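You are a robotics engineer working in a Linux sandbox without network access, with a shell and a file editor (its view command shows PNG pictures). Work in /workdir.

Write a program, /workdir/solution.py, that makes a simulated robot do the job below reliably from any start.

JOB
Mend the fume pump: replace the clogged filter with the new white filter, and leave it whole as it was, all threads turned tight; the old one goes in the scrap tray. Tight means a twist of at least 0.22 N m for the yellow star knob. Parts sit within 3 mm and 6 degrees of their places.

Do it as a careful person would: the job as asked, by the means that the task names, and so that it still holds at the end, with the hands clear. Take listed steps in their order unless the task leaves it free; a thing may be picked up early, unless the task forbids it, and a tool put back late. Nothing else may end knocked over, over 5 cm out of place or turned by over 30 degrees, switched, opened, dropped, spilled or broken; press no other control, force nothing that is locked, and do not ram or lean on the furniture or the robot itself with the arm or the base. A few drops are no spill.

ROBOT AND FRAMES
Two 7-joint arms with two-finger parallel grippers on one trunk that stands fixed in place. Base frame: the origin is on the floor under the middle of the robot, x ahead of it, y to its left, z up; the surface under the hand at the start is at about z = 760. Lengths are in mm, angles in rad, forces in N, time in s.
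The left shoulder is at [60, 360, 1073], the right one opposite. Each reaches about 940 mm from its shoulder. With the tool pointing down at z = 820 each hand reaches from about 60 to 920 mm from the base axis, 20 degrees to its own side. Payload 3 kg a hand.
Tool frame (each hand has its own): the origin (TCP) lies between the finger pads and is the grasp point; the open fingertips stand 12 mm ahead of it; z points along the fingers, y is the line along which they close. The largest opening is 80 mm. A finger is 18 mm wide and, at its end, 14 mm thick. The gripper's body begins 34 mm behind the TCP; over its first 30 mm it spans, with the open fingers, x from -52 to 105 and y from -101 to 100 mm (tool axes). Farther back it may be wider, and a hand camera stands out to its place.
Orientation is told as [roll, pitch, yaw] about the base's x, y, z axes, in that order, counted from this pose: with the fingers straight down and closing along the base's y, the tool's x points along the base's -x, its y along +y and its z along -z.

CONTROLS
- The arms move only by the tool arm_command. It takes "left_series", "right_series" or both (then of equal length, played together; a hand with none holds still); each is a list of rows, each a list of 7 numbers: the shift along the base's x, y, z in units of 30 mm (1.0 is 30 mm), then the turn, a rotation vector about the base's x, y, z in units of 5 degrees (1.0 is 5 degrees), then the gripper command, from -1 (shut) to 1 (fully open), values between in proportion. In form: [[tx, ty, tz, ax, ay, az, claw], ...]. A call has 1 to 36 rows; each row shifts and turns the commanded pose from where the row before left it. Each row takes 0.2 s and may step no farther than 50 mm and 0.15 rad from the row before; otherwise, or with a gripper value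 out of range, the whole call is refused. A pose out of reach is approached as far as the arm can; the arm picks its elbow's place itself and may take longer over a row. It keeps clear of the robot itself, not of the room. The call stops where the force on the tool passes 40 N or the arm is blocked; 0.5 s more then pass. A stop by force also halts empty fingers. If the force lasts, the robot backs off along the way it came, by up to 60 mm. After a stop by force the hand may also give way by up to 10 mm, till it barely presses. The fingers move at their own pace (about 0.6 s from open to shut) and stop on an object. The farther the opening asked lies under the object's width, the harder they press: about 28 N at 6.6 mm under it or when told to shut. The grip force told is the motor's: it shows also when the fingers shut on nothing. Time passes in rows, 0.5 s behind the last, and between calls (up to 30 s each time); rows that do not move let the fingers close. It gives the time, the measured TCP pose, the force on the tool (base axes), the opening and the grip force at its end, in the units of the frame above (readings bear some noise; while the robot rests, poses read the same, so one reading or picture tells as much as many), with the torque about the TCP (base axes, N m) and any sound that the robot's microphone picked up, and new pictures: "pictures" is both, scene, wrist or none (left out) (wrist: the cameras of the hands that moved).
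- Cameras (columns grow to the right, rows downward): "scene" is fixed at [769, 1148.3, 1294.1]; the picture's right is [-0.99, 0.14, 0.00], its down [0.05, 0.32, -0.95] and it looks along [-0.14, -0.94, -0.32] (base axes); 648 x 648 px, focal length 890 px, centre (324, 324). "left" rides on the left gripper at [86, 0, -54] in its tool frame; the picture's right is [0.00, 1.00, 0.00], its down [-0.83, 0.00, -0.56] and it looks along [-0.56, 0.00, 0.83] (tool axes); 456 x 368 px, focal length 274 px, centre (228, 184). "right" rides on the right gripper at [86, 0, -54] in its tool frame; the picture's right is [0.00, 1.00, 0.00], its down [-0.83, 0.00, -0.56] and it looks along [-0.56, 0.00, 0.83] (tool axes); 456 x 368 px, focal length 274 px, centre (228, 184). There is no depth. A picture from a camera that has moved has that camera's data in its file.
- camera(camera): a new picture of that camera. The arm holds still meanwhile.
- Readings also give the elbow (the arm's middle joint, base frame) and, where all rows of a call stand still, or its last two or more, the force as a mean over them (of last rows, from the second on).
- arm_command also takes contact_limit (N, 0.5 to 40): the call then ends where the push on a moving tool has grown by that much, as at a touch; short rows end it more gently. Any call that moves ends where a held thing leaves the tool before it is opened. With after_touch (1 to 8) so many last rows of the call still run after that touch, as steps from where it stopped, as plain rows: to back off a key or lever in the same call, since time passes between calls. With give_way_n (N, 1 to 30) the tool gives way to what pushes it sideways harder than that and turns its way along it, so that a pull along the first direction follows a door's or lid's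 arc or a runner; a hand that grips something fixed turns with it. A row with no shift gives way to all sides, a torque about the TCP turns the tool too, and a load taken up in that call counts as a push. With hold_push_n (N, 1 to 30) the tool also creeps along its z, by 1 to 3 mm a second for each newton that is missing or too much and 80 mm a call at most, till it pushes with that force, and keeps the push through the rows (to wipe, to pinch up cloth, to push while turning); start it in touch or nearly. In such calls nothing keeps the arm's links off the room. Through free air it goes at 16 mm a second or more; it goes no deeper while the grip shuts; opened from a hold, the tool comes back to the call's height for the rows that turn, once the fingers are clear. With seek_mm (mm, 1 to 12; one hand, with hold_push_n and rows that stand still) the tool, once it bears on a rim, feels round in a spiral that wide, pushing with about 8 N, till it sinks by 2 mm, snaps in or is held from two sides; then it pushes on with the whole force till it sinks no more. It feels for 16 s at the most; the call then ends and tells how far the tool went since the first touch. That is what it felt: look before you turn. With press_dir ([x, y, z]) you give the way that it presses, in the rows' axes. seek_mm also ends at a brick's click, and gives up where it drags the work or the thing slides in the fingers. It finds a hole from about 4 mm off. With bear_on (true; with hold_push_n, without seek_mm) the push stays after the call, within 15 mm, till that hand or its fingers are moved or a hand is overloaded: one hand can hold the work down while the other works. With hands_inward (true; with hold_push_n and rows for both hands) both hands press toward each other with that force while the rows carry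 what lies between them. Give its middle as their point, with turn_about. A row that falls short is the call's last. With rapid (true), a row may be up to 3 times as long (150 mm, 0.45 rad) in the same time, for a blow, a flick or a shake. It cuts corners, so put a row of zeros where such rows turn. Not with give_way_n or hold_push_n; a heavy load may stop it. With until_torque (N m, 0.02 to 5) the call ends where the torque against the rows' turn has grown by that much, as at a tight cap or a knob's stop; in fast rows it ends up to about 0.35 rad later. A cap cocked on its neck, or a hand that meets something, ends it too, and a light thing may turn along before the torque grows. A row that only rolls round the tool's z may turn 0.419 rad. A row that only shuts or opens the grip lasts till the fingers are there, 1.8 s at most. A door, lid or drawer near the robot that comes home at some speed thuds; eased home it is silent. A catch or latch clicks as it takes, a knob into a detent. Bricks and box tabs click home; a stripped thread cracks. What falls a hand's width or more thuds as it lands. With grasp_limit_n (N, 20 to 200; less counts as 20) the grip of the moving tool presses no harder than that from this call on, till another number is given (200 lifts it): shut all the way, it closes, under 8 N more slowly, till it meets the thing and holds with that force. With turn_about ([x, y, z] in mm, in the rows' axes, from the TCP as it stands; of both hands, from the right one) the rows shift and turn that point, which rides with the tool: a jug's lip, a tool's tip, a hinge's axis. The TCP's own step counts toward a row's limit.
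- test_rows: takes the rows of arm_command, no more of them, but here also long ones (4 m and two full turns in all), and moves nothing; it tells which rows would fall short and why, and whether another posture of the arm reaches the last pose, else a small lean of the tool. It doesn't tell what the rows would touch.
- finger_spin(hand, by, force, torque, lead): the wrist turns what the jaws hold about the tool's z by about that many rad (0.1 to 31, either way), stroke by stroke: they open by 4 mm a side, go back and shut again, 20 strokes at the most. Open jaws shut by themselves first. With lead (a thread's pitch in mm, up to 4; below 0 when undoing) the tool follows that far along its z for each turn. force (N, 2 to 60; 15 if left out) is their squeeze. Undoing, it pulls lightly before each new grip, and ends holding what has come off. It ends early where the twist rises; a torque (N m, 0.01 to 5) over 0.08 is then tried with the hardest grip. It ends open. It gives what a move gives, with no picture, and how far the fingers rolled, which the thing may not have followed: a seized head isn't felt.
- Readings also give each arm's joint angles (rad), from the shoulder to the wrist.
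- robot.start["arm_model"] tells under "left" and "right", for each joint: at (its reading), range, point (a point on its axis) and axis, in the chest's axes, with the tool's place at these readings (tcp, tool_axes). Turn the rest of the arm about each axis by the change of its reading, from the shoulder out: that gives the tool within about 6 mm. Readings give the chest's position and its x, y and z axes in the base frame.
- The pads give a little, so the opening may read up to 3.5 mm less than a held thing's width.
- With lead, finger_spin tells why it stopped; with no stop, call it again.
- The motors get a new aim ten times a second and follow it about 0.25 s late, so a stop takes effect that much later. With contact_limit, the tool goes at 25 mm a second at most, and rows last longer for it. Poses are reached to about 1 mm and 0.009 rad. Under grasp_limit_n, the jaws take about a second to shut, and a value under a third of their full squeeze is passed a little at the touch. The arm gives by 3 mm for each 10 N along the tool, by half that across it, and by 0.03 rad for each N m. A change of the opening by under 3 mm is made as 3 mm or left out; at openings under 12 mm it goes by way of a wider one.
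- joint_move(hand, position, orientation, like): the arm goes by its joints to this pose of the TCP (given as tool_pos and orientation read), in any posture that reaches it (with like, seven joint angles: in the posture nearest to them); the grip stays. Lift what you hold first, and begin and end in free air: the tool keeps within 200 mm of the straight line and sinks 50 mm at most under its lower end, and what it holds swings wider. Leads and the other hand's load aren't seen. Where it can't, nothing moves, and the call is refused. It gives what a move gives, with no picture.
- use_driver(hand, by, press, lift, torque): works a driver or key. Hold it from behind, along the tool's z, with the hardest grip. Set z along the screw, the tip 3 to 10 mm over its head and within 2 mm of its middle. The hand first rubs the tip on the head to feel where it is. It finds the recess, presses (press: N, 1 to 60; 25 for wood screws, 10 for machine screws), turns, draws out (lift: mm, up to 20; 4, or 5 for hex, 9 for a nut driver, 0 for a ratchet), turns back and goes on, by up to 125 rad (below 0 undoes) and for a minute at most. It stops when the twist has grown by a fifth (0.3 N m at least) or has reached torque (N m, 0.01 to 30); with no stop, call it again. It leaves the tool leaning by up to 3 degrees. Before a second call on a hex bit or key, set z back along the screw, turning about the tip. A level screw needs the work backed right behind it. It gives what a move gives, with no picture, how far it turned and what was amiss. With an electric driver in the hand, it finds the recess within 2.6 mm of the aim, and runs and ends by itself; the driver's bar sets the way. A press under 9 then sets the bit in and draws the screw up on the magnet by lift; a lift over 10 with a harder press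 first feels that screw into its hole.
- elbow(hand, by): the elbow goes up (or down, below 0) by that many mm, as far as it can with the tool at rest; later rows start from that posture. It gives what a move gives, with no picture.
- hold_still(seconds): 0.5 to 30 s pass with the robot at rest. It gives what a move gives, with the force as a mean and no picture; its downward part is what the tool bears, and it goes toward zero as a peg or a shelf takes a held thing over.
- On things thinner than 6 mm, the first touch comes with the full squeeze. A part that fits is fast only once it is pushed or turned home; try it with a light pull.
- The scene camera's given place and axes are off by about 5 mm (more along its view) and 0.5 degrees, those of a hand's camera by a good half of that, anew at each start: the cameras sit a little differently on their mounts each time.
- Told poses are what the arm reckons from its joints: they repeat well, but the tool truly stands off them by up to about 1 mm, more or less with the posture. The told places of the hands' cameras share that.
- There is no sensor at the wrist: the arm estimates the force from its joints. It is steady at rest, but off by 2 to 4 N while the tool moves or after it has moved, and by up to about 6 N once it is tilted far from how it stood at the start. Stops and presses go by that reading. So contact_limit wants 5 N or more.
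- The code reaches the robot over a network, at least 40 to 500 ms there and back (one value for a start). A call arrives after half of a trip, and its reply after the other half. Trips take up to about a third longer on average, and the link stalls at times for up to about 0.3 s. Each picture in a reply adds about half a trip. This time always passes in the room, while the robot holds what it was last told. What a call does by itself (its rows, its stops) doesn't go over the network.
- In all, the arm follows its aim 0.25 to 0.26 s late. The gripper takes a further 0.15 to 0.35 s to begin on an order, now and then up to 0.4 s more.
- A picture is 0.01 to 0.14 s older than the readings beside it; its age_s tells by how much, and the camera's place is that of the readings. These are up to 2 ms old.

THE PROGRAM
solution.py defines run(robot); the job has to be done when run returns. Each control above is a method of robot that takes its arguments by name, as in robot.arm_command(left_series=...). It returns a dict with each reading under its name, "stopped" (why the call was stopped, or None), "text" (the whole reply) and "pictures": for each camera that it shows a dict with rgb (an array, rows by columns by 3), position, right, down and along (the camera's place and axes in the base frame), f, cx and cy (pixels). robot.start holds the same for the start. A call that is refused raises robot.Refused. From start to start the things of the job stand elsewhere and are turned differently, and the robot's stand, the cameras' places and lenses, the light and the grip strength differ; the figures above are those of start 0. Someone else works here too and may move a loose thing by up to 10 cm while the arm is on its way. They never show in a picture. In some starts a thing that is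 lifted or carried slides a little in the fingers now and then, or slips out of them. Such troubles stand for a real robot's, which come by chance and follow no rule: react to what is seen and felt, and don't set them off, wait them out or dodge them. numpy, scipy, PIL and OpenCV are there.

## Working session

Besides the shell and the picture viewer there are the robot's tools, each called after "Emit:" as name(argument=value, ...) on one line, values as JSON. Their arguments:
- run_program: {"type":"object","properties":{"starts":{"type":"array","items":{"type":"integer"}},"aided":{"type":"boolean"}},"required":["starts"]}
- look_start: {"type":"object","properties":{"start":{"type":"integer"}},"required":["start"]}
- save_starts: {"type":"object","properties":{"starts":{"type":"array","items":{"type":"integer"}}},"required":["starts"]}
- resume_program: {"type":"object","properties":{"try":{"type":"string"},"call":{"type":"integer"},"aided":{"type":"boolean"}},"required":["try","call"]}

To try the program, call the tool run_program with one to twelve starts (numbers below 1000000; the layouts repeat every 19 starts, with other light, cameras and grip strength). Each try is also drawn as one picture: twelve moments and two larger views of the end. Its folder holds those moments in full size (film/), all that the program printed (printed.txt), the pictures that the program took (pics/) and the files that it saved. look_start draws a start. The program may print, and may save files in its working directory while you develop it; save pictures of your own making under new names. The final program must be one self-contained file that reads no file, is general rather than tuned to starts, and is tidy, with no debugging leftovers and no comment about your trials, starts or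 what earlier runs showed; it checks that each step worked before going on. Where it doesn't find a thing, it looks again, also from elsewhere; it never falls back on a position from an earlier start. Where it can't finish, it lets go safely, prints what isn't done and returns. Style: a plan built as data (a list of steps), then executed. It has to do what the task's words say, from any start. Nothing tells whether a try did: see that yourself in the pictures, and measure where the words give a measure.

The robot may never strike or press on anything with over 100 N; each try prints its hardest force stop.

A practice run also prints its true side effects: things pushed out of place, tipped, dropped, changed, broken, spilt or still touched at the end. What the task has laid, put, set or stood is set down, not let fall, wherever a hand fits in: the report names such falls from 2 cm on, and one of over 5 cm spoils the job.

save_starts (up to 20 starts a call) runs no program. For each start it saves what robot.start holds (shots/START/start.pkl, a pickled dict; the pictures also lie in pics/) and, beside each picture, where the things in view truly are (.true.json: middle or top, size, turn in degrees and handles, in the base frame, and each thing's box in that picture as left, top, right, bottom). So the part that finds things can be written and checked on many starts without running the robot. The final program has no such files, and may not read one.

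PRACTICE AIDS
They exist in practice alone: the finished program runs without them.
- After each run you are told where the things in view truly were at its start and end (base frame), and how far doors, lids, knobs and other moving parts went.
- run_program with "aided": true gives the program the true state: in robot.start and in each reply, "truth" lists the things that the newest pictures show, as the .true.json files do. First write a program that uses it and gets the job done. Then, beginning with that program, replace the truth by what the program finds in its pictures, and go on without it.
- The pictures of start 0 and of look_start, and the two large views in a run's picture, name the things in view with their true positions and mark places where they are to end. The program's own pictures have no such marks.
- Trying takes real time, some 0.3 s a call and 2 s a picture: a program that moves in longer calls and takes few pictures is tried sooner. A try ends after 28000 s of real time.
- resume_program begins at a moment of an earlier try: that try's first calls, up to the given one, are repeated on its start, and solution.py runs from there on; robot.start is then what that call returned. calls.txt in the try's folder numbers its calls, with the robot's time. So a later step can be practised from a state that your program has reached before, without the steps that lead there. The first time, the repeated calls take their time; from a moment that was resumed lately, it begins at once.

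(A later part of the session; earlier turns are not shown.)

```bash
cd /workdir/dev; cat p3_job.py; cat p9_dev.py; cat build.sh; cat lg.sh
```

```text
# ---------------------------------------------------------------- the job

SEEN, FOUND = 0.45, 0.56     # ratings that count where a thing is expected, and anywhere else
HOVER = 45.0                 # height over a grip from which the last look is taken
SURVEY_HEIGHT = 1090.0
LOOKOUTS = grid((660, 480, 860), (-80, 250, -420), (BENCH,))
THREAD_TURNS = 6.0           # about as many turns of the knob are on the stud when it is home
TIGHT = 0.37                 # twist to turn the knob to: well over what is asked, to allow for noisy readings


class Job:
    def __init__(self, robot):
        self.arms = [Arm(robot, "right"), Arm(robot, "left")]
        self.where = {}        # the pose of each thing whose place is known and that is in no hand
        self.lost = {}         # the place where each missing part was last
        self.bench = None      # places on the bench and the free room round them
        self.calibrated = set()
        self.at_work = set(self.arms)

    # -- what is where

    def seat(self, part):
        return self.where[PUMP].shifted(part.seat * UP)

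    def seated(self, part):
        return part in self.where and apart(self.where[part].p, self.where[PUMP].p) < 10 \
            and self.where[part].p[2] > BENCH + PUMP.top

    def parts(self, but=None):
        """The poses of all the parts whose place is known, in a hand or not."""
        poses = {thing: pose for thing, pose in self.where.items() if isinstance(thing, Part)}
        poses.update({arm.held: arm.tool @ arm.in_hand for arm in self.arms if arm.held})
        return {part: pose for part, pose in poses.items() if part is not but}

    def obstacles(self, part, on_stud):
        """Points of the things that the hand must miss when it has a part on the stud or elsewhere."""
        points = [pose.place(thing.solid) for thing, pose in self.where.items()
                  if thing is not part and not (on_stud and self.seated(thing))]
        return np.concatenate(points if on_stud else points + [self.where[PUMP].place(PUMP.stud)])

    def safe_height(self, arm, part=None):
        """The height of the tool point at which the hand and its load pass over everything."""
        part = part or arm.held
        if part is None:
            return BENCH + KNOB.seat + KNOB.height + 30
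        hang = part.grip_height if part is not arm.held else \
            arm.tool.p[2] - (arm.tool @ arm.in_hand).place(part.solid)[:, 2].min()
        return BENCH + PUMP.height + hang + 14

    def note_pump(self, pose):
        """Takes over a new sighting of the pump, together with the parts that sit on it."""
        old = self.where.get(PUMP, pose)
        if apart(old.p, pose.p) < 2.5:
            pose = upright((old.p + pose.p) / 2, BENCH, pose.heading)
        change = pose @ old.inverse()
        self.where.update({part: change @ self.where[part] for part in self.parts() if self.seated(part)})
        self.where[PUMP] = pose

    # -- getting about and looking

    def travel(self, arm, goal):
        """Brings a hand to a stance over the top of everything, with the other hand out of the way."""
        for other in self.at_work - {arm}:
            self.send_home(other)
        self.at_work = {arm}
        self.go_over(arm, goal)

    def go_over(self, arm, goal):
        here, z = arm.stance, self.safe_height(arm)
        if apart(here.p, goal.p) < 12 and abs(here.yaw - goal.yaw) < 15:
            arm.move(goal)
        else:
            arm.move(*[here.at_least(z)] * int(here.p[2] < z - 2), *[goal.at_least(z)] * int(goal.p[2] < z - 2), goal)

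    def send_home(self, arm):
        self.go_over(arm, arm.home)

    def nearest_arm(self, place):
        """The hand to look at a place with; a hand that holds a part stays in charge."""
        return min(self.arms, key=lambda arm: (arm.held is None, apart(arm.shoulder, place) - 80 * arm.sense))

    def survey_view(self, arm, place):
        self.travel(arm, arm.watching(at_height(place, BENCH), SURVEY_HEIGHT))
        return arm.look()

    def search(self, thing, places, allowed, rests=None):
        """Looks for a thing from above each of the places in turn, till it is found."""
        rests = rests or [upright((0, 0), BENCH, heading) for heading in headings(thing)]
        for place in places:
            view = self.survey_view(self.nearest_arm(place), place)
            pose, rating = seek_wide(view.past(self.parts(but=thing)), thing, rests, allowed)
            if rating > (SEEN if thing is PUMP else FOUND):
                return pose
        raise Trouble(f"the {thing.name} is nowhere to be seen")

    def search_round(self, thing, place, rests=None, radius=170):
        """Looks for a thing that has left its place: there first, then from other sides and farther afield."""
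        others = [pose.p for part, pose in self.parts(but=thing).items() if part in self.where and not self.seated(part)]

        def allowed(places):
            free = [apart(places, other) > 25 for other in others]
            return np.all([apart(places, place) < radius, *free], 0)

        return self.search(thing, place + grid((0, 60), (0, 130, -130), (0,)), allowed, rests)

    def sight_pump(self, view):
        """Tells whether a picture shows the pump about where it was, and notes its place."""
        pose, rating = seek_near(view.past(self.parts()), PUMP, self.where[PUMP])
        if rating > SEEN:
            self.note_pump(pose)
        return rating > SEEN

    def find_pump_again(self):
        self.note_pump(self.search_round(PUMP, self.where[PUMP].p))

    def calibrate_hand(self, arm):
        """Learns how the hand's camera sits on its mount, from views of the pump from several sides."""
        label = self.where[PUMP].place((-5, 50, PUMP.top))
        views, sightings = [], []
        for swing, z in ((165, 985), (15, 1010), (-60, 975), (110, 1020), (-20, 1000)):
            yaw, lean = arm.bearing(label) + arm.sense * swing, 6 if swing < 90 else -15
            self.travel(arm, arm.watching(label, z, yaw, lean, slant=22 + lean))
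            view = arm.look().past(self.parts())
            pose, rating = seek_near(view, PUMP, self.where[PUMP], 18)
            if rating > SEEN:
                views.append(view)
                sightings.append(pose)
            if len(views) == 3:
                arm.mount, pose = calibrate(views, sightings)
                self.note_pump(pose)
                self.where[PUMP] = pose
                self.calibrated.add(arm)
                return
        self.find_pump_again()
        raise Trouble("the pump is not clearly seen from all sides")

    def find_again(self, part):
        """Finds a part that has been moved or has fallen."""
        place = self.lost[part]
        levels = [BENCH] + [BENCH + part.seat, BENCH + PUMP.top] * int(apart(place, self.where[PUMP].p) < 200)
        rests = [upright((0, 0), z, heading) for z in levels for heading in headings(part)]
        self.where[part] = self.search_round(part, place, rests)
        del self.lost[part]

    def sight(self, arm, part):
        """Checks in a close look that a part is where it should be, and tells how far off it was."""
        view, before = arm.look(), self.where[part]
        pump_seen = self.seated(part) and self.sight_pump(view)
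        pose, rating = seek_near(view, part, self.where[part])
        if rating < SEEN:
            if self.seated(part) and not pump_seen:
                self.find_pump_again()
            if apart(self.where[part].p, before.p) < 5:
                self.lost[part] = self.where.pop(part).p
                self.find_again(part)
            return np.inf
        if pump_seen and part.bore < 5 and apart(pose.p, self.where[PUMP].p) < 3:
            pose = upright(self.where[PUMP].p, pose.p[2], pose.heading)
        self.where[part] = pose
        return apart(before.p, pose.p)

    def sight_held(self, arm, view):
        """Checks how the part lies between the fingers."""
        pose, rating = seek_held(view, arm.held, arm.tool @ arm.in_hand)
        if rating > SEEN:
            arm.in_hand = arm.tool.inverse() @ pose
        return rating > SEEN

    # -- choosing how to stand

    def best_stance(self, arm, part, stances, on_stud=False, yaw=None):
        """Of the stances in reach and clear of everything, the one nearest to a yaw, or None."""
        points, z = self.obstacles(part, on_stud), self.safe_height(arm, part)
        for stance in sorted(stances, key=lambda s: abs(s.yaw - (arm.bearing(s.p) if yaw is None else yaw))):
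            if arm.reaches(stance, stance.at_least(z)) and stance.clearance(points, part.grip_width + 26) > 7:
                return stance
        return None

    def grip_stance(self, arm, part, pose, lean, yaw=None):
        """A stance in which to take a part that stands at a pose, or None.  The knob is taken by its flats."""
        place = pose.p + part.grip_height * UP
        yaws = arm.yaws(place)
        if part is KNOB:
            yaws = np.arange(yaws[0] + (pose.heading - yaws[0]) % 60, yaws[-1], 60)
        on_stud = apart(place, self.where[PUMP].p) < 10
        return self.best_stance(arm, part, [Stance(place, angle, lean) for angle in yaws], on_stud, yaw)

    def put_stance(self, arm, place, yaw=None):
        stances = [arm.carrying(place, angle) for angle in arm.yaws(place)]
        return self.best_stance(arm, arm.held, stances, apart(place, self.where[PUMP].p) < 10, yaw)

    def stroke_range(self, arm, lean):
        """The lowest and highest yaw between which a hand can turn the knob, a whole number of lobes apart."""
        place = at_height(self.where[PUMP].p, self.safe_height(arm, KNOB))
        yaws = [yaw for yaw in arm.yaws(place) if arm.reaches(Stance(place, yaw, lean))] or [0]
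        return yaws[0], yaws[0] + (yaws[-1] - yaws[0] + 1) // 60 * 60

    def choose_hand(self, part, goal):
        """The hand and lean that can take a part and bring it to a goal, if there is one."""
        for arm in self.arms:
            for lean in part.leans:
                stances = [self.grip_stance(arm, part, pose, lean) for pose in (self.where[part], goal) if pose]
                if all(stances) and (part is not KNOB or np.ptp(self.stroke_range(arm, lean)) > 100):
                    return arm, lean
        raise Trouble(f"no hand can take the {part.name} where it stands")

    def parking(self, arm):
        """A place on free bench for the held part, and the stance that puts it there."""
        part, (places, room) = arm.held, self.bench
        cost = apart(places, self.where[PUMP].p) + 4 * np.maximum(95 - room, 0)
        free = room > 55
        for thing, pose in self.where.items():
            if not self.seated(thing):
                cost += 4 * np.maximum(70 + part.height + thing.height - apart(places, pose.p), 0)
                free &= apart(places, pose.p) > part.radius + thing.radius + 45
        for place in places[free][np.argsort(cost[free])][::5][:150]:
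            stance = self.put_stance(arm, place)
            if stance:
                return place, stance
        raise Trouble(f"there is no free place for the {part.name}")

    # -- taking and letting go

    def holder(self, part):
        return next((arm for arm in self.arms if arm.held is part), None)

    def take(self, part, goal=None, turning=False):
        """Closes a hand on a part, after a close look at it; gives that hand."""
        for _ in range(5):
            if part in self.lost:
                self.find_again(part)
            arm, lean = self.choose_hand(part, goal)
            if arm not in self.calibrated:
                self.calibrate_hand(arm)
            yaw = self.stroke_range(arm, lean)[0] + 30 if turning else None
            stance = self.grip_stance(arm, part, self.where[part], lean, yaw)
            arm.opening = min(part.grip_width + 26, 80)
            self.travel(arm, stance.raised(HOVER))
            if self.sight(arm, part) < 8:
                stance = self.grip_stance(arm, part, self.where[part], lean, stance.yaw)
                if stance:
                    break
        else:
            raise Trouble(f"the {part.name} does not stay in its place")
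        arm.move(stance.raised(HOVER - 15))
        if arm.feel(stance, force=8) > 2.5:
            raise Trouble(f"the hand met something on its way down to the {part.name}")
        self.grip(arm, part)
        return arm

    def grip(self, arm, part):
        arm.jaws(0)
        if abs(arm.read("finger_gap") - part.grip_width) > 5:
            raise Trouble(f"the fingers did not get hold of the {part.name}")
        arm.held, arm.in_hand = part, arm.tool.inverse() @ self.where.pop(part)
        arm.in_hand.p[1] -= arm.in_hand.place(part.grip_height * UP)[1]

    def release(self, arm, z=None):
        """Opens the hand; the part stays upright where it is, with its foot at height z if that is known."""
        part, pose = arm.held, arm.tool @ arm.in_hand
        arm.held, self.where[part] = None, upright(pose.p, pose.p[2] if z is None else z, pose.heading)
        arm.jaws(part.grip_width + 16)

    def hold(self, part, goal=None):
        """Gives the hand that holds a part clear of its place, taking the part up first if need be."""
        arm = self.holder(part) or self.take(part, goal)
        foot = (arm.tool @ arm.in_hand).p
        if apart(foot, self.where[PUMP].p) < 10 and foot[2] < BENCH + PUMP.height:
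            if arm.feel(arm.stance.raised(BENCH + PUMP.height + 8 - foot[2]), force=10, step=5) > 7:
                raise Trouble(f"the {part.name} does not come off the stud")
        return arm

    def set_down(self, arm, place, stance):
        """Lowers the held part until it stands at a place, lets go and checks it."""
        part = arm.held
        self.travel(arm, stance.raised(55))
        self.sight_held(arm, arm.look())
        stance = self.put_stance(arm, place, stance.yaw) or stance
        arm.move(stance.raised(48))
        if arm.feel(stance.raised(-12)) > 18:
            raise Trouble(f"something is in the way of the {part.name}")
        self.release(arm, place[2])
        arm.move(arm.stance.raised(HOVER))
        self.sight(arm, part)

    def put_on_stud(self, arm, z, yaw=None):
        """Lowers the held part over the stud until its foot rests at height z."""
        part = arm.held
        for _ in range(3):
            pump = self.where[PUMP]
            lean = arm.carrying(pump.p, 0).lean
            self.travel(arm, arm.watching(pump.place((0, 10, PUMP.top)), self.safe_height(arm) + 5,
                                          lean=lean, slant=max(lean, 0) + 20))
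            view = arm.look()
            self.sight_held(arm, view)
            if self.sight_pump(view):
                break
            self.find_pump_again()
        else:
            raise Trouble("the pump does not stay in its place")
        stance = self.put_stance(arm, at_height(self.where[PUMP].p, z), yaw)
        if stance is None:
            raise Trouble(f"the {part.name} cannot be brought to the stud as it is held")
        self.travel(arm, stance.raised(BENCH + PUMP.height + 10 - z))
        for _ in range(3):
            arm.feel(replace(stance, p=at_height(arm.tool.p if _ else stance.p, stance.p[2] - 5)))
            if arm.tool.p[2] < stance.p[2] + 2.5:
                return
            arm.command([[0] * 6] * 2, hold_push_n=8, seek_mm=4, press_dir=[0, 0, -1])
        raise Trouble(f"the {part.name} does not go down the stud")

    # -- turning the knob

    def twist(self, arm, by, rate=23.0, **options):
        """Turns the hand about the stud, along the thread.  Gives the angle that it got round."""
        start, axis = arm.stance, self.where[PUMP].p
        if abs(start.lean) < 1 and (apart(start.p, axis) < 1.5 or not arm.held):
            start = Stance(at_height(axis, start.p[2]), start.yaw, 0.0)
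        else:
            rate = min(rate, 7.5)
        lead = PUMP.pitch / 360 * bool(arm.held)
        arm.play([Stance(axis + turn(UP, angle) @ (start.p - axis) + lead * angle * UP, start.yaw + angle, start.lean)
                  for angle in np.linspace(0, by, 1 + int(np.ceil(abs(by) / rate)))], **options)
        return arm.stance.yaw - start.yaw

    def regrip(self, arm, yaw, lean):
        """Lets go of the knob on the stud and takes it again by the flats that are nearest to a yaw."""
        yaw = arm.stance.yaw + 60 * round((yaw - arm.stance.yaw) / 60)
        self.release(arm)
        self.where[KNOB].p[:2] = self.where[PUMP].p[:2]
        arm.move(Stance(self.where[KNOB].p + KNOB.grip_height * UP, arm.stance.yaw, lean))
        self.twist(arm, yaw - arm.stance.yaw)
        self.grip(arm, KNOB)

    def lifts_off(self, arm):
        """Pulls lightly at the knob; it stays in the raised hand if it is off its thread."""
        start = arm.stance
        if not arm.play(start.towards(start.raised(14), 1.5), contact_limit=6):
            return True
        arm.feel(start, step=1.5)
        return False

    def torque(self, arm):
        return float(arm.read("ft_torque")[2])

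    def draw_tight(self, arm):
        """Turns on in small steps while the mean of the last readings is under the twist wanted."""
        readings = []
        for _ in range(20):
            self.twist(arm, -3)
            readings.append(self.torque(arm))
            if len(readings) >= 4 and np.mean(readings[-4:]) > TIGHT \
                    or len(readings) >= 8 and np.mean(readings[-8:]) > TIGHT - 0.06:
                return True
        return False

    # -- the steps of the plan

    def find(self, thing):
        """Finds one of the things that stand about at the start."""
        if thing is PUMP:
            self.note_pump(self.search(PUMP, LOOKOUTS, lambda places: places[:, 0] > 0))
            self.where.update({part: self.seat(part) for part in (OLD, DISC, COVER, KNOB)})
            self.calibrate_hand(self.arms[0])
            return
        pump = self.where[PUMP].p
        sides = [pump + (0, -230, 0), pump + (0, 230, 0)][::1 if thing is NEW else -1]
        self.where[thing] = self.search(thing, [*sides, *LOOKOUTS],
                                        lambda places: (apart(places, pump) > 70) & (apart(places, pump) < 450))

    def map_bench(self, _):
        self.bench = free_bench(self.survey_view(self.arms[0], self.where[PUMP].p + (0, -400, 0)))

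    def unscrew(self, knob):
        if not self.holder(knob) and not self.seated(knob):
            return
        arm = self.holder(knob) or self.take(knob, turning=True)
        lean = min(knob.leans, key=lambda lean: abs(lean - arm.stance.lean))
        low, high = self.stroke_range(arm, lean)
        turned = 0.0
        while turned < 360 * 2 * THREAD_TURNS:
            turned += self.twist(arm, high - arm.stance.yaw)
            if turned > 360 * THREAD_TURNS / 2 and self.lifts_off(arm):
                return
            self.regrip(arm, low, lean)
        raise Trouble(f"the {knob.name} does not come off its thread")

    def set_aside(self, part):
        if self.holder(part) or self.seated(part):
            arm = self.hold(part)
            self.set_down(arm, *self.parking(arm))

    def discard(self, part):
        arm = self.hold(part, self.where[TRAY].shifted(TRAY.floor * UP))
        tray = self.where[TRAY]
        lean = arm.carrying(tray.p, 0).lean
        self.travel(arm, arm.watching(tray.p, self.safe_height(arm), lean=lean, slant=lean + 14))
        pose, rating = seek_near(arm.look().past(self.parts()), TRAY, tray)
        self.where[TRAY] = pose if rating > SEEN else self.search_round(TRAY, tray.p)
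        place = self.where[TRAY].p + TRAY.floor * UP
        stance = self.put_stance(arm, place)
        if stance is None:
            raise Trouble(f"the {TRAY.name} is out of reach")
        self.set_down(arm, place, stance)
        if np.abs(self.where[TRAY].local(self.where[part].p)[:2]).max() > 30:
            raise Trouble(f"the {part.name} is not in the {TRAY.name}")

    def install(self, part):
        arm = self.hold(part, self.seat(part))
        self.put_on_stud(arm, BENCH + part.seat)
        self.release(arm, BENCH + part.seat)
        arm.move(arm.stance.raised(HOVER))
        self.sight(arm, part)
        if not self.seated(part) or apart(self.where[part].p, self.where[PUMP].p) > 3:
            raise Trouble(f"the {part.name} does not sit in its place")

    def screw_on(self, knob):
        arm = self.hold(knob, self.seat(knob))
        lean = min(knob.leans, key=lambda lean: abs(lean - arm.carrying(arm.tool.p, 0).lean))
        low, high = self.stroke_range(arm, lean)
        self.put_on_stud(arm, BENCH + knob.seat + THREAD_TURNS * PUMP.pitch, high)
        turned = -self.twist(arm, low - arm.stance.yaw, rate=7.5, until_torque=0.25)
        if self.lifts_off(arm):
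            raise Trouble(f"the {knob.name} has not caught the thread")
        while turned < 360 * 2 * THREAD_TURNS:
            self.regrip(arm, high, lean)
            near_home = turned + high - low > 360 * (THREAD_TURNS - 0.5)
            turned -= self.twist(arm, low - arm.stance.yaw, 7.5 if near_home else 23, until_torque=0.2)
            if self.holder(knob).readings["stopped"]:
                if arm.stance.yaw < low + 50:
                    self.regrip(arm, arm.stance.yaw + 60, lean)
                if self.draw_tight(arm):
                    self.release(arm)
                    arm.move(arm.stance.raised(HOVER))
                    return
        raise Trouble(f"the {knob.name} does not come tight")

    def withdraw(self, _):
        for arm in self.at_work:
            self.send_home(arm)

    # -- when something has gone wrong

    def recover(self):
        """Gets the hands clear, ready for another try."""
        for arm in self.at_work:
            if arm.has_lost_hold():
                self.lost[arm.held], arm.held = arm.tool.p, None
            if not arm.held:
                arm.jaws(80)
                arm.move(arm.stance.at_least(self.safe_height(arm)))


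Step = namedtuple("Step", "aim action thing")

PLAN = [
    Step("find the pump", Job.find, PUMP),
    Step("find the scrap tray", Job.find, TRAY),
    Step("find the new filter", Job.find, NEW),
    Step("find free room on the bench", Job.map_bench, None),
    Step("unscrew the knob", Job.unscrew, KNOB),
    Step("set the knob aside", Job.set_aside, KNOB),
    Step("set the cover aside", Job.set_aside, COVER),
    Step("set the clamp disc aside", Job.set_aside, DISC),
    Step("put the clogged filter in the scrap tray", Job.discard, OLD),
    Step("fit the new filter", Job.install, NEW),
    Step("put the clamp disc back", Job.install, DISC),
    Step("put the cover back", Job.install, COVER),
    Step("screw the knob on tight", Job.screw_on, KNOB),
    Step("take the hands away", Job.withdraw, None),
]


def run(robot):
    job = Job(robot)
    for number, step in enumerate(PLAN):
        for _ in range(4):
            try:
                step.action(job, step.thing)
                break
            except Trouble as trouble:
                print(f"{step.aim}: {trouble}")
                job.recover()
        else:
            print("Not done:", "; ".join(step.aim for step in PLAN[number:]))
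            return
    print("The pump is mended.")


# ================================================================ development logging
import pickle, traceback, builtins, zlib, io, time as _time
_LOG, _PICS, _TRUTH, _LAST = [], [], {}, {}
np.set_printoptions(suppress=True, precision=1, linewidth=200)
def _log(*a): _LOG.append(f"[{_LAST.get('time_s', 0):.1f} #{_LAST.get('n', 0)}] " + " ".join(str(x) for x in a))
def _take(r):
    _LAST['time_s'] = r['time_s']; _LAST['n'] = _LAST.get('n', -1) + 1
    t = r.get('truth')
    if t:
        if isinstance(t, dict): t = t.get('things', t)
        for x in t:
            if 'centre' in x: _TRUTH[x['name']] = dict(x, n=_LAST['n'])
def _true(thing):
    t = _TRUTH.get(getattr(thing, 'name', ''))
    if not t: return ''
    return f"TRUE{'' if t['n'] == _LAST['n'] else '(old)'} {t['centre']} yaw {t['yaw']} tilt {t['tilt']}"
class _Robot:
    def __init__(s, r): s.r = r; s.start = r.start; s.Refused = r.Refused; _take(r.start)
    def __getattr__(s, name):
        f = getattr(s.r, name)
        def call(**kw):
            r = f(**kw); _take(r)
            h = kw.get('camera') or ('left' if 'left_series' in kw else 'right')
            if kw.get('pictures') == 'wrist':
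                p = dict(r['pictures'][h]); p['rgb'] = cv2.imencode('.png', np.asarray(p['rgb']))[1].tobytes()
                _PICS.append(dict(n=_LAST['n'], side=h, picture=p, truth=dict(_TRUTH), mount=[a.mount for a in _LAST['job'].arms if a.side == h][0],
                                  where={k.name: (v.R, v.p.copy()) for k, v in {**_LAST['job'].where, **_LAST['job'].parts()}.items()},
                                  **{k: r[h + '_' + k] for k in ('tool_pos', 'orientation', 'finger_gap')}))
                _log('  pic', len(_PICS) - 1, h, r[h + '_tool_pos'], 'gap', r[h + '_finger_gap'])
            else:
                opts = {k: v for k, v in kw.items() if k not in ('left_series', 'right_series', 'pictures')}
                extra = r['text'].split('chest axes')[1].split(']]')[1].strip()[:200] if 'chest axes' in r['text'] else ''
                _log('  ', h[0], len(kw.get(h + '_series', [])), opts or '', r[h + '_tool_pos'], np.degrees(r[h + '_orientation']), 'F', r[h + '_force'], 'T', r[h + '_ft_torque'][2], 'gap', r[h + '_finger_gap'], (r['stopped'] or '')[:90], extra)
            return r
        return call
def _wrap_seek(name):
    f = globals()[name]
    def g(view, thing, *a, **k):
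        t = _time.process_time(); pose, r = f(view, thing, *a, **k)
        c = None if pose is None else pose.place(thing.height / 2 * UP)
        _log(name, thing.name, c, '' if pose is None else f"head {pose.heading:.0f} tilt {pose.tilt:.1f}", f"r={r:.2f} ({_time.process_time() - t:.1f}s)", _true(thing))
        return pose, r
    globals()[name] = g
for _n in ('seek_near', 'seek_wide', 'seek_held'): _wrap_seek(_n)
_calibrate = calibrate
def calibrate(v, s):
    m, p = _calibrate(v, s); _log('CAL', np.round(m, 2).tolist(), p.p, round(p.heading, 1), [round(float(x.match(PUMP, p, 2)[1]), 2) for x in v], _true(DISC)); return m, p
def _step(step):
    def action(job, thing):
        _LAST['job'] = job; _log('STEP', step.aim); return step.action(job, thing)
    return step._replace(action=action)
PLAN = [_step(s) for s in PLAN]
def print(*a):
    _log('PRINT', *a); builtins.print(f"[{_LAST['time_s']:.0f}]", *a)
_run = run
def run(robot):
    try: _run(_Robot(robot))
    except BaseException:
        _LOG.append(traceback.format_exc()); builtins.print(traceback.format_exc()[-600:])
    finally:
        open('log.txt', 'w').write('\n'.join(_LOG) + '\n'); pickle.dump(_PICS, open('pics.pkl', 'wb'))
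#!/bin/sh
cd /workdir/dev
cat p1_vision.py p2_motion.py p3_job.py > clean.py
if [ "$1" = clean ]; then cp clean.py ../solution.py; else cat clean.py p9_dev.py $1 > ../solution.py; fi
python3 -c "import ast;ast.parse(open('/workdir/solution.py').read())" && wc -l ../solution.py
#!/bin/sh
# usage: lg.sh run from to
awk -v a=$2 -v b=$3 '{t=substr($1,2)+0; if (t>=a && t<=b) print}' /workdir/runs/$1/log.txt | sed "s/{'contact_limit': \([0-9.]*\)}/cl\1/; s/the force on the tool changed by as much as was asked.*/TOUCH/; s/stopped in row \([0-9]*\) ([a-z]* hand): /row\1 /; s/the torque grew by the amount asked.*/TORQUE/; s/yellow star //; s/  */ /g; s/, /,/g" | cut -c1-${4:-170}
```

```bash
cd /workdir/dev; cat mock.py; cat pk.py vt.py; ls ../runs
```

```text
import sys, importlib, numpy as np, traceback
sys.path.insert(0,'/workdir/dev')
import clean as S
from clean import *
from util import truth
np.set_printoptions(suppress=True,precision=1,linewidth=200)
class Mock:
    class Refused(Exception): pass
    def __init__(s,stud,filt,verbose=False):
        s.v=verbose; s.t=0; s.calls=0; s.pics=0
        s.T={'left':upright((472,231),1133)@Pose(POINTING_DOWN,np.zeros(3)),'right':upright((656,-232),1105)@Pose(POINTING_DOWN,np.zeros(3))}
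        s.yaw={'left':0.,'right':0.}; s.gap={'left':80.,'right':80.}; s.held={'left':None,'right':None}
        s.W={PUMP:upright(stud,BENCH),TRAY:upright(np.add(stud,(30,245)),BENCH),NEW:upright(filt,BENCH)}
        for p in (OLD,DISC,COVER,KNOB): s.W[p]=upright(stud,BENCH+p.seat,17)
        s.thread=2200.; s.start=s.reply(None,'right'); s.notes=[]
    def reply(s,stopped,h):
        r={'stopped':stopped,'time_s':s.t,'text':'','pictures':{}}
        for k,T in s.T.items():
            sense=1 if k=='right' else -1; az=np.degrees(np.arctan2(T.p[1]+360*sense,T.p[0]-60))
            r.update({k+'_tool_pos':list(T.p),k+'_orientation':list(Rotation.from_matrix(T.R@POINTING_DOWN).as_euler('xyz')),k+'_finger_gap':s.gap[k],k+'_grip_force':0,k+'_force':[0,0,0],
              k+'_ft_torque':[0,0,max(0,s.thread-2200)*0.013+np.random.randn()*0.1],k+'_joint angles':[0]*6+[np.radians(12-sense*(s.yaw[k]-az))]})
        return r
    def camera(s,camera):
        T=s.T[camera]; s.pics+=1; s.t+=0.5; r=s.reply(None,camera)
        r['pictures'][camera]=dict(rgb=np.full((368,456,3),128,np.uint8),f=274,cx=228,cy=184,position=T.place(CAMERA),right=T.R@[0,1,0],down=T.R@[-.829,0,-.559],along=T.R@[-.559,0,.829]); return r
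    def arm_command(s,pictures,left_series=None,right_series=None,contact_limit=None,until_torque=None,**kw):
        h='left' if left_series else 'right'; rows=np.array(left_series or right_series); assert 1<=len(rows)<=36; s.calls+=1; s.t+=0.8; stopped=None
        for row in rows:
            w=np.radians(row[3:6]*5); d=row[:3]*30; T=s.T[h]; a=np.linalg.norm(w)
            assert np.linalg.norm(d)<=50 and -1<=row[6]<=1 and (a<=0.15 or (a<=0.419 and abs(w@T.R[:,2])/a>0.9999)),(row,a)
            s.t+=0.2 if not contact_limit else max(0.2,np.linalg.norm(d)/25)
            g=(row[6]+1)*40
            if s.held[h] and g>s.held[h][0].grip_width:
                p=s.held[h][0]; s.held[h]=None; s.t+=0.8
                if s.v: print('release',p.name,s.W[p].p,round(s.yaw[h]))
            if not s.held[h]:
                for p in (KNOB,COVER,DISC,OLD,NEW):
                    if g<p.grip_width and np.linalg.norm(s.W[p].place(p.grip_height*UP)-T.p)<3:
                        s.held[h]=(p,T.inverse()@s.W[p]); s.t+=0.8
                        if s.v: print('grip',h,p.name,T.p,round(s.yaw[h]),round(180-T.tilt))
                        if not (p is KNOB and s.W[p].p[2]>800): s.notes.append(f"{p.name.split()[-1][:2]}{h[0]}({T.p[0]-s.W[PUMP].p[0]:.0f},{T.p[1]-s.W[PUMP].p[1]:.0f})y{s.yaw[h]:.0f}l{180-T.tilt:.0f}")
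            s.gap[h]=s.held[h][0].grip_width if s.held[h] else g
            N=Pose(Rotation.from_rotvec(w).as_matrix()@T.R,T.p+d); dy=np.degrees(w[2])
            if s.held[h]:
                p,ih=s.held[h]; P=N@ih; on=apart(P.p,s.W[PUMP].p)<3
                floor=BENCH+(p.seat if on else 2*(apart(P.p,s.W[TRAY].p)<30))
                if p is KNOB and on:
                    floor=BENCH+141+6.1-s.thread/360
                    if P.p[2]<floor+1.2: s.thread=max(0,s.thread-dy)
                    if s.thread>0 and P.p[2]>floor+2.5: assert contact_limit; stopped='touch'; break
                    if until_torque and s.thread>2205: dy+=s.thread-2205; s.thread=2205; N=Pose(turn(UP,dy)@T.R,N.p); stopped='torque'
                    pass
                if P.p[2]<floor-0.01 and (contact_limit or p is not KNOB or not on): assert contact_limit,(p.name,P.p); N=N.shifted((floor-P.p[2])*UP); stopped='touch'
                s.W[p]=N@ih
            s.T[h]=N; s.yaw[h]+=dy
            sh=np.array([60,360*(1 if h=='left' else -1),1073]); wr=N.p-207*N.R[:,2]
            if np.hypot(apart(wr,sh)-88,wr[2]-1073)>719: print('OUT OF REACH',h,N.p,s.yaw[h])
            if stopped: break
        return s.camera(h) if pictures=='wrist' else s.reply(stopped,h)
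def patch(m):
    def vis(view,thing): return pick(view.clear,view.project(m.W[thing].place(thing.core[0][1]))).mean()>0.3
    def near(view,thing,pose,radius=10): return (copy.deepcopy(m.W[thing]),0.8) if vis(view,thing) and apart(pose.p,m.W[thing].p)<radius else (None,0)
    def wide(view,thing,rests,allowed): return (copy.deepcopy(m.W[thing]),0.8) if vis(view,thing) and allowed(m.W[thing].p[None])[0] else (None,0)
    def bench(view):
        pl=grid(np.arange(300,1000,5),np.arange(-800,100,5),(BENCH,)); r=pl-m.W[PUMP].p
        return pl,np.minimum.reduce([r[:,0]+150,110-r[:,0],r[:,1]+700,-55-r[:,1],apart(pl,m.W[NEW].p)-40])
    S.seek_near,S.seek_wide,S.seek_held,S.free_bench=near,wide,lambda v,p,e:(copy.deepcopy(m.W[p]),0.8),bench
    S.calibrate=lambda v,s:(np.zeros(6),s[0])
if __name__=='__main__':
    for i in map(int,sys.argv[1:]):
        T=truth(i); m=Mock(T['yellow star knob']['centre'][:2],T['white filter']['centre'][:2],len(sys.argv)==2); patch(m)
        try: S.run(m)
        except Exception: traceback.print_exc()
        print(i,m.W[PUMP].p[:2],f't={m.t:.0f} calls={m.calls} pics={m.pics} tq={(m.thread-2200)*.013:.2f}',' '.join(m.notes[3:]))
import pickle
from vt import *
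def load(run):
    return pickle.load(open(f'/workdir/runs/{run}/pics.pkl','rb'))
THINGS = {t.name: t for t in (PUMP, TRAY, KNOB, COVER, DISC, OLD, NEW)}
def pview(e, mount=None):
    p = dict(e['picture']); p['rgb'] = cv2.imdecode(np.frombuffer(p['rgb'], np.uint8), 1)
    tool = Pose(Rotation.from_euler('xyz', e['orientation']).as_matrix() @ R0, np.array(e['tool_pos'], float))
    v = View(p, tool, e['finger_gap'], e['mount'] if mount is None else mount); v.rgb = p['rgb']
    v.where = {THINGS[k]: Pose(*x) for k, x in e['where'].items()}
    v.parts = {k: x for k, x in v.where.items() if isinstance(k, Part)}
    v.truth = e['truth']
    return v
import sys, time; sys.path.insert(0, '/workdir/dev')
import p1_vision as V
from p1_vision import *
from util import entries
from PIL import Image
np.set_printoptions(suppress=True,precision=2,linewidth=200)
R0 = np.diag([-1.0, 1.0, -1.0])
def mkview(c, r, mount=np.zeros(6)):
    tool = Pose(Rotation.from_euler('xyz', r[c + '_orientation']).as_matrix() @ R0, np.array(r[c + '_tool_pos'], float))
    v = View(r['pictures'][c], tool, r[c + '_finger_gap'], mount); v.rgb = np.asarray(r['pictures'][c]['rgb']); return v
def draw(view, items, scale=2, crop=None):
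    im = cv2.resize(view.rgb.astype(np.uint8), None, fx=scale, fy=scale, interpolation=cv2.INTER_CUBIC if scale>=1 else cv2.INTER_AREA)
    for part, pose in items:
        if pose is None: continue
        _, uv, n, sign = view.outline(part, pose)
        ok = pick(view.clear, uv) > 0
        for p, s, o in zip(uv, sign, ok):
            if np.abs(p).max()<2000: cv2.circle(im, tuple(((p * scale - 0.5) * 16).astype(int)), 16, (0, 0, 255) if not o else (0, 255, 0) if s else (255, 0, 255), -1, cv2.LINE_AA, 4)
    if crop is not None:
        c, h = crop; im = cv2.getRectSubPix(im, (2 * h, 2 * h), tuple(map(float, c * scale)))
    return im
def sheet(ims, cols, out='/workdir/tmp/z.png'):
    ims = ims + [0 * ims[0]] * (-len(ims) % cols)
    Image.fromarray(np.vstack([np.hstack(ims[i:i + cols]) for i in range(0, len(ims), cols)])).save(out)
002_start3
003_start3
004_start3
005_start1
005_start10
005_start12
005_start14
005_start5
005_start9
006_start3
007_start19
007_start22
007_start28
007_start29
007_start33
007_start43
008_start19
008_start22
009_start0
009_start1
009_start3
009_start8
010_start0
010_start1
010_start3
010_start8
011_start1
011_start12
011_start19
011_start3
```

View /workdir/start0/pics/000_scene.png

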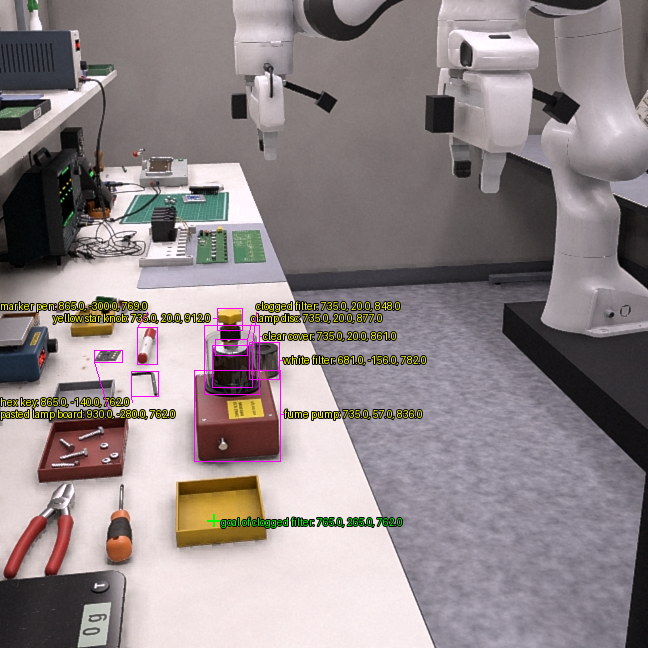

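```bash
cd /workdir/dev; cat e7.py; cat e6.py
```

```text
import traceback
np.set_printoptions(suppress=True, precision=1, linewidth=200)
def run(robot):
    import sys
    old = sys.stdout; sys.stdout = open('log.txt', 'w')
    try: go(robot)
    except Exception: print(traceback.format_exc())
    finally: sys.stdout.close(); sys.stdout = old
def survey(robot):
    L, R = Arm(robot, 'left'), Arm(robot, 'right')
    L.move(L.home); R.move(R.home); L.readings = R.readings
    def test(arm, st):
        path = [arm.stance, st.at_least(1000), st]
        mid = Stance((path[0].p + path[1].p) / 2, (path[0].yaw + path[1].yaw) / 2, st.lean / 2); path.insert(1, mid)
        P = [x.pose for x in path]
        rows = [[*(b.p - a.p) / 30, *Rotation.from_matrix(b.R @ a.R.T).as_rotvec(degrees=True) / 5, 1] for a, b in zip(P, P[1:])]
        r = robot.test_rows(**{arm.side + '_series': np.array(rows).tolist()})
        return r['text']
    print(test(R, Stance(np.array([615, 265, 865.]), 2, 30)))
    for arm in (R, L):
      for lean in (0, 15, 30):
        for xy in ((585, 20), (785, 20), (785, -80), (615, 265), (815, 265), (490, -100), (600, -430), (850, -300)):
            if arm is L and xy[1] < -110: continue
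            for z in (810, 925):
                p = at_height(xy, z); line = ''; why = set()
                for d in range(-70, 171, 30):
                    st = Stance(p, arm.bearing(p) + arm.sense * d, lean)
                    mine = arm.reaches(st, st.at_least(1000))
                    if not mine: line += ' '; continue
                    t = test(arm, st); ok = 'every row is in reach' in t
                    line += '.' if ok else 'X'
                    if not ok and len(why) < 1: why.add(t[:260].replace('\n', ' '))
                print(arm.side, lean, xy, z, f'[{line}]', *why, flush=True)
def go(robot):
    truth = {t['name']: t for t in robot.start['truth']}
    K = np.array(truth[KNOB.name]['centre'], float)
    if K[0] == 585: return survey(robot)
    arm = Arm(robot, 'right')
    def S(tag):
        print(f"[{arm.readings['time_s']:.1f}] {tag} p={arm.tool.p} yaw={arm.stance.yaw:.1f} meas {np.degrees(arm.read('orientation'))} F={arm.read('force')} Tz={arm.read('ft_torque')[2]} gap={arm.read('finger_gap')} {(arm.stopped or '')[:70]}")
    def T():
        r = robot.camera(camera='right'); truth.update({t['name']: t for t in r['truth']}); t = truth[KNOB.name]; p = truth[PUMP.name]
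        print('     true', t['centre'], t['yaw'], t['tilt'], p['centre'], p['yaw'], p['tilt'])
    low = -30.
    G = Stance(np.array([K[0] + 0.7, K[1] - 0.5, 918.]), low, 0)
    arm.opening = 58; arm.move(G.raised(60)); arm.move(G); arm.jaws(0); S('grip'); T()
    for trial, (kw, rate) in enumerate([(dict(give_way_n=2), 23), ({}, 23), (dict(give_way_n=3), 7.5), ({}, 7.5), (dict(give_way_n=2), 23)]):
        print('== trial', kw, rate)
        arm.twist(low + 200 - arm.stance.yaw, give_way_n=2); S('undo')
        arm.jaws(48); arm.move(replace(arm.stance, lean=0)); arm.twist(60); arm.jaws(0); S('grip')
        for k in range(6):
            arm.twist(low - arm.stance.yaw, rate, until_torque=0.3, **kw); S('stroke')
            if arm.read('ft_torque')[2] > 0.15 or not arm.stopped: break
        T()
        for k in range(4):
            arm.twist(-3); S('step')
        T()
        arm.jaws(48); S('open'); y = arm.stance.yaw; arm.move(replace(arm.stance, lean=0)); arm.twist(-60 * np.floor((y - low) / 60)); arm.jaws(0)
def go(b, robot):
    h = 'right'
    K = np.array(b.truth[KNOB]['centre'], float); kyaw = b.truth[KNOB]['yaw']
    def S(tag):
        st = b.st
        print(f"[{st['time_s']:.1f}] {tag} p={st[h+'_tool_pos']} o={np.round(np.degrees(st[h+'_orientation'][:2]),1).tolist()} yaw={b.yaw(h):.1f} F={st[h+'_force']} Tz={st[h+'_ft_torque'][2]} gap={st[h+'_finger_gap']} {(b.last['stopped'] or '')[:60]} {b.last['text'].split('chest axes')[1].split(']]')[1].strip()[:200]!r}")
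    def T():
        b.pic(h); t = b.truth[KNOB]; p = b.truth['fume pump']; print('     true', t['centre'], t['yaw'], t['tilt'], p['centre'], p['yaw'], p['tilt'])
    cmd = dict(p=b.pos(h), R=b.R(h), yaw=b.yaw(h))
    def to(p=None, yaw=None, rate=7.5, step=40, **kw):
        p = cmd['p'] if p is None else np.array(p, float); yaw = cmd['yaw'] if yaw is None else yaw
        n = int(max(1, np.ceil(np.linalg.norm(p - cmd['p']) / step), np.ceil(abs(yaw - cmd['yaw']) / rate)))
        rows = []; Rp = cmd['R']
        for i in range(1, n + 1):
            Rn = tool(cmd['yaw'] + (yaw - cmd['yaw']) * i / n)
            rows.append(list((p - cmd['p']) / n / 30) + list(Rot.from_matrix(Rn @ Rp.T).as_rotvec(degrees=True) / 5) + [b.grip[h]]); Rp = Rn
        cmd.update(p=p, R=Rp, yaw=yaw)
        return b.rows(h, rows, **kw)
    y0 = (kyaw + 30 + 45) % 60 - 45
    G = np.array([K[0], K[1], 923.0])
    mode = {735: 'stiff', 635: 'plain', 685: 'give', 585: 'spin'}[int(round(K[0]))]
    print(mode, K, kyaw, y0)
    b.grip[h] = 58/40-1
    if mode != 'stiff': G[0] += 1.0
    to(G + [0, 0, 50], y0); S('over'); to(G, step=10); S('at'); b.jaws(h, 0); S('grip'); T()
    if mode == 'stiff':
        for ax in (0, 1):
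            for d in (1, 2, 3, 4, 5, 0, -2, -4, 0):
                q = G.copy(); q[ax] += d; to(q); S(f'ax{ax} {d}')
                if abs(d) >= 4: T()
        q = G + [0, 3, 0]; to(q); S('y3'); b.jaws(h, 48); S('open'); to(); S('zero'); to(q + [0, 0, .05]); S('tiny'); to(G); S('back'); T()
        for z in (1, 2, 3, 0):
            if z == 1: b.jaws(h, 0)
            to(G + [0, 0, z]); S(f'z {z}')
        for z in (-1, -2, -3, -4, 0):
            to(G + [0, 0, z]); S(f'z {z}')
        to(G - [0, 0, 8], step=2, contact_limit=6); S('touch'); print(b.last['text'])
        b.rows(h, [[0]*6+[-1]]); S('zero'); b.rows(h, [[0,0,0.003,0,0,0,-1]]); S('tiny')
    elif mode in ('plain', 'give'):
        kw = dict(give_way_n=2) if mode == 'give' else {}
        for i in range(5):
            for k in range(2 if i < 2 else 1):
                a = 120 if i < 2 else 240
                to(cmd['p'] + [0, 0, a/360 * (mode == 'plain')], cmd['yaw'] + a, rate=23, **kw); S('stroke')
            T()
            b.jaws(h, 48); S('open'); to(None, cmd['yaw'] - 240, rate=23); S('back'); b.jaws(h, 0); S('grip')
    else:
        for i in range(2):
            b.take(robot.finger_spin(hand=h, by=-9.0, force=20, lead=-1.0)); S('spin'); T()
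```

```bash
cd /workdir/runs; cut -c1-150 011_start1/log.txt | head -90
```

```text
[5.2] grip p=[635.7  19.7 918.1] yaw=-30.0 meas [  0.   -0.2 -30. ] F=[2.5 0.1 1.2] Tz=-0.06 gap=30.8 
     true [635.0, 20.0, 912.0] -90.0 0 [635.0, 57.0, 836.0] -90.0 0
== trial {'give_way_n': 2} 23
[8.9] undo p=[633.6  20.6 918.7] yaw=170.2 meas [  0.   -0.2 170.2] F=[ 0.1 -3.6  0.6] Tz=0.08 gap=30.8 
[14.5] grip p=[634.8  20.  918.9] yaw=230.2 meas [   0.1    0.1 -129.9] F=[ 2.4 -1.2  1.5] Tz=0.06 gap=30.8 
[18.6] stroke p=[634.3  20.1 917.7] yaw=-11.2 meas [ -0.1   0.  -11.2] F=[4.1 1.6 1.4] Tz=-0.27 gap=30.8 stopped in row 13 (right hand): the torque gr
[19.8] stroke p=[634.2  20.1 917.7] yaw=-28.3 meas [ -0.1   0.1 -28.3] F=[-0.4 -1.8  4. ] Tz=0.71 gap=30.8 
     true [635.0, 19.0, 912.0] -148.0 0 [635.0, 56.0, 836.0] -90.0 0
[21.2] step p=[633.7  19.7 917.7] yaw=-31.3 meas [ -0.2   0.1 -31.2] F=[-5.  -2.3  2.1] Tz=0.76 gap=30.8 
[22.3] step p=[633.7  19.7 917.7] yaw=-34.3 meas [ -0.2   0.1 -33.8] F=[-2.8 -2.   2.4] Tz=0.81 gap=30.8 
[23.5] step p=[633.7  19.8 917.7] yaw=-37.3 meas [ -0.2   0.1 -36.9] F=[-1.6 -2.5  1.5] Tz=0.83 gap=30.8 
[24.6] step p=[633.8  19.8 917.7] yaw=-40.3 meas [ -0.2   0.1 -39.8] F=[-2.4 -1.7  2.2] Tz=0.93 gap=30.8 
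     true [634.0, 19.0, 912.0] -159.0 0 [635.0, 56.0, 836.0] -91.0 0
[26.9] open p=[633.9  19.7 917.7] yaw=-40.3 meas [ -0.2   0.1 -39.9] F=[ 1.4 -0.9  1.6] Tz=0.02 gap=47.9 
== trial {} 23
[34.0] undo p=[633.2  19.6 918.5] yaw=169.1 meas [ -0.4   0.1 169.1] F=[ 1.8 -1.7  2. ] Tz=-0.05 gap=30.8 
[39.6] grip p=[633.8  19.1 917.5] yaw=229.1 meas [  -0.1   -0.2 -130.8] F=[ 1.7 -1.3  0.4] Tz=0.02 gap=31.1 
[41.7] stroke p=[633.7  19.6 917.2] yaw=132.6 meas [ -0.1  -0.3 132.6] F=[ 1.3 -0.9 -0.1] Tz=0.23 gap=31.1 stopped in row 7 (right hand): the torque g
     true [634.0, 19.0, 912.0] -108.0 0 [635.0, 56.0, 836.0] -91.0 0
[43.1] step p=[633.5  19.8 917.2] yaw=129.6 meas [ -0.1  -0.2 129.9] F=[-0.5 -3.   2.6] Tz=0.26 gap=31.1 
[44.3] step p=[633.5  19.8 917.2] yaw=126.6 meas [ -0.1  -0.2 126.9] F=[-0.2 -1.1  2.6] Tz=0.34 gap=31.1 
[45.4] step p=[633.5  19.8 917.2] yaw=123.6 meas [ -0.1  -0.1 123.8] F=[ 0.  -0.6  1.9] Tz=0.31 gap=31.1 
[46.5] step p=[633.6  19.8 917.2] yaw=120.6 meas [ -0.1  -0.1 121.1] F=[1.4 3.1 1.5] Tz=0.39 gap=31.1 
     true [634.0, 19.0, 912.0] -119.0 0 [635.0, 56.0, 836.0] -91.0 0
[48.0] open p=[633.5  19.8 917.2] yaw=120.6 meas [ -0.1  -0.1 120.5] F=[0.3 1.2 1.1] Tz=0.12 gap=47.9 
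== trial {'give_way_n': 3} 7.5
[56.3] undo p=[633.9  19.4 917.7] yaw=169.9 meas [ -0.1  -0.2 169.9] F=[-0.1 -0.4 -3.4] Tz=-0.1 gap=31.1 
[61.6] grip p=[634.   19.2 918.7] yaw=229.9 meas [  -0.1    0.1 -130.1] F=[-0.4 -0.9  0.4] Tz=0.11 gap=30.8 
[67.7] stroke p=[633.9  19.4 917.9] yaw=51.5 meas [ 0.   0.3 51.5] F=[-1.7  1.7  1.3] Tz=-0.08 gap=30.8 stopped in row 26 (right hand): the torque gre
[71.2] stroke p=[634.5  18.4 918.2] yaw=-28.7 meas [  0.8   0.1 -28.7] F=[-1.6 -4.2  3.1] Tz=0.44 gap=35.3 
     true [632.0, 20.0, 912.0] -179.0 0 [641.0, 55.0, 836.0] -104.0 0
[72.7] step p=[634.6  18.1 918.1] yaw=-31.7 meas [  0.3   0.3 -31.8] F=[ 0.3 -1.5  2.3] Tz=0.37 gap=35.3 
[73.8] step p=[634.5  17.9 918.1] yaw=-34.7 meas [  0.2  -0.1 -35. ] F=[ 0.5 -2.4  1.3] Tz=0.41 gap=35.3 
[74.9] step p=[634.5  17.9 918.1] yaw=-37.7 meas [  0.2  -0.2 -38.1] F=[-0.9 -2.3  0.5] Tz=0.3 gap=35.0 
[76.0] step p=[634.4  17.7 918. ] yaw=-40.7 meas [  0.1   0.  -41.1] F=[-1.8 -6.   1.5] Tz=0.37 gap=34.7 
     true [632.0, 20.0, 912.0] -180.0 0 [641.0, 55.0, 836.0] -104.0 0
[78.5] open p=[634.3  17.8 918. ] yaw=-40.7 meas [  0.    0.  -41.6] F=[-0.6  0.2  0.9] Tz=0.03 gap=47.6 
== trial {} 7.5
[85.3] undo p=[631.6  18.2 919. ] yaw=169.3 meas [  0.1   0.4 169.3] F=[-6.  -6.8 -0.9] Tz=0.14 gap=31.1 
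[91.3] grip p=[634.5  18.3 919.7] yaw=229.3 meas [   0.2   -0.4 -130.7] F=[ 3.8 -2.3  0.5] Tz=0.14 gap=30.8 
[94.4] stroke p=[633.8  16.9 919.4] yaw=176.9 meas [  0.3  -0.3 176.9] F=[-0.6 -2.2 -1.4] Tz=0.0 gap=30.8 stopped in row 9 (right hand): the torque gr
[100.5] stroke p=[634.   11.9 921.6] yaw=52.7 meas [ 0.5  0.1 52.7] F=[-1.3 -3.4  0.1] Tz=-0.1 gap=0.0 stopped in row 19 (right hand): the force on th
[103.6] stroke p=[629.8  16.1 923.4] yaw=16.5 meas [ 0.2 -0.1 16.5] F=[-4.5 -0.7  3.3] Tz=0.0 gap=0.0 stopped in row 8 (right hand): the torque grew b
[105.9] stroke p=[629.   21.  925.2] yaw=-30.0 meas [  0.2   0.1 -29.7] F=[-4.1  7.7  2.8] Tz=0.15 gap=0.0 
     true [659.0, 28.0, 914.0] -170.0 2 [662.0, 65.0, 837.0] -99.0 2
[107.3] step p=[628.5  20.9 925.1] yaw=-33.0 meas [  0.4   0.2 -32.7] F=[-4.2  8.1  4.4] Tz=0.21 gap=0.0 
[108.5] step p=[629.   21.1 925.3] yaw=-36.0 meas [  0.5   0.2 -35.9] F=[-5.2  7.3  5.1] Tz=0.17 gap=0.0 
[109.6] step p=[628.8  21.4 925.2] yaw=-39.0 meas [  0.4  -0.2 -38.8] F=[-4.4  7.7  4.6] Tz=0.1 gap=0.0 
[110.7] step p=[628.6  20.2 925.4] yaw=-42.0 meas [  0.2   0.  -41.7] F=[-5.5  6.9  4.6] Tz=0.1 gap=0.0 
     true [661.0, 27.0, 914.0] -169.0 3 [662.0, 64.0, 838.0] -98.0 3
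[113.2] open p=[623.8  21.7 924.1] yaw=-41.5 meas [  0.    0.  -41.5] F=[-5.1 -2.  -0.9] Tz=0.14 gap=47.3 
== trial {'give_way_n': 2} 23
[119.9] undo p=[627.3   7.  924.9] yaw=170.2 meas [ -0.1  -0.1 170.2] F=[-2.8 -4.4  2.1] Tz=0.06 gap=0.0 
[130.4] grip p=[627.2   8.5 925.3] yaw=230.1 meas [   1.    -0.3 -130.1] F=[ 0.  -0.7 -0.7] Tz=-0.14 gap=0.0 
[135.5] stroke p=[627.8   8.2 925.8] yaw=-30.6 meas [ -0.6   1.  -30.6] F=[-1.2 -1.3  1.9] Tz=0.08 gap=0.0 
     true [653.0, 28.0, 912.0] -167.0 0 [657.0, 65.0, 836.0] -97.0 0
[137.1] step p=[627.2   8.6 926.3] yaw=-33.6 meas [  0.   -0.2 -33.5] F=[ 0.1 -1.5  2.4] Tz=0.0 gap=0.0 
[138.2] step p=[627.3   8.4 926.4] yaw=-36.6 meas [ -0.1  -0.2 -36.2] F=[-0.2 -0.7  2.4] Tz=0.01 gap=0.0 
[139.3] step p=[627.4   8.1 926.3] yaw=-39.6 meas [ -0.1  -0.2 -39.5] F=[-1.   0.   2.6] Tz=0.02 gap=0.0 
[140.4] step p=[627.4   8.2 926.3] yaw=-42.6 meas [ -0.1  -0.2 -42.3] F=[-0.2 -0.8  2.5] Tz=0.02 gap=0.0 
     true [653.0, 28.0, 912.0] -167.0 0 [657.0, 65.0, 836.0] -97.0 0
[142.1] open p=[628.2   4.5 925.7] yaw=-42.6 meas [ -0.2  -0.2 -42.9] F=[-2.3 -7.6  2.4] Tz=-0.13 gap=46.2 
```

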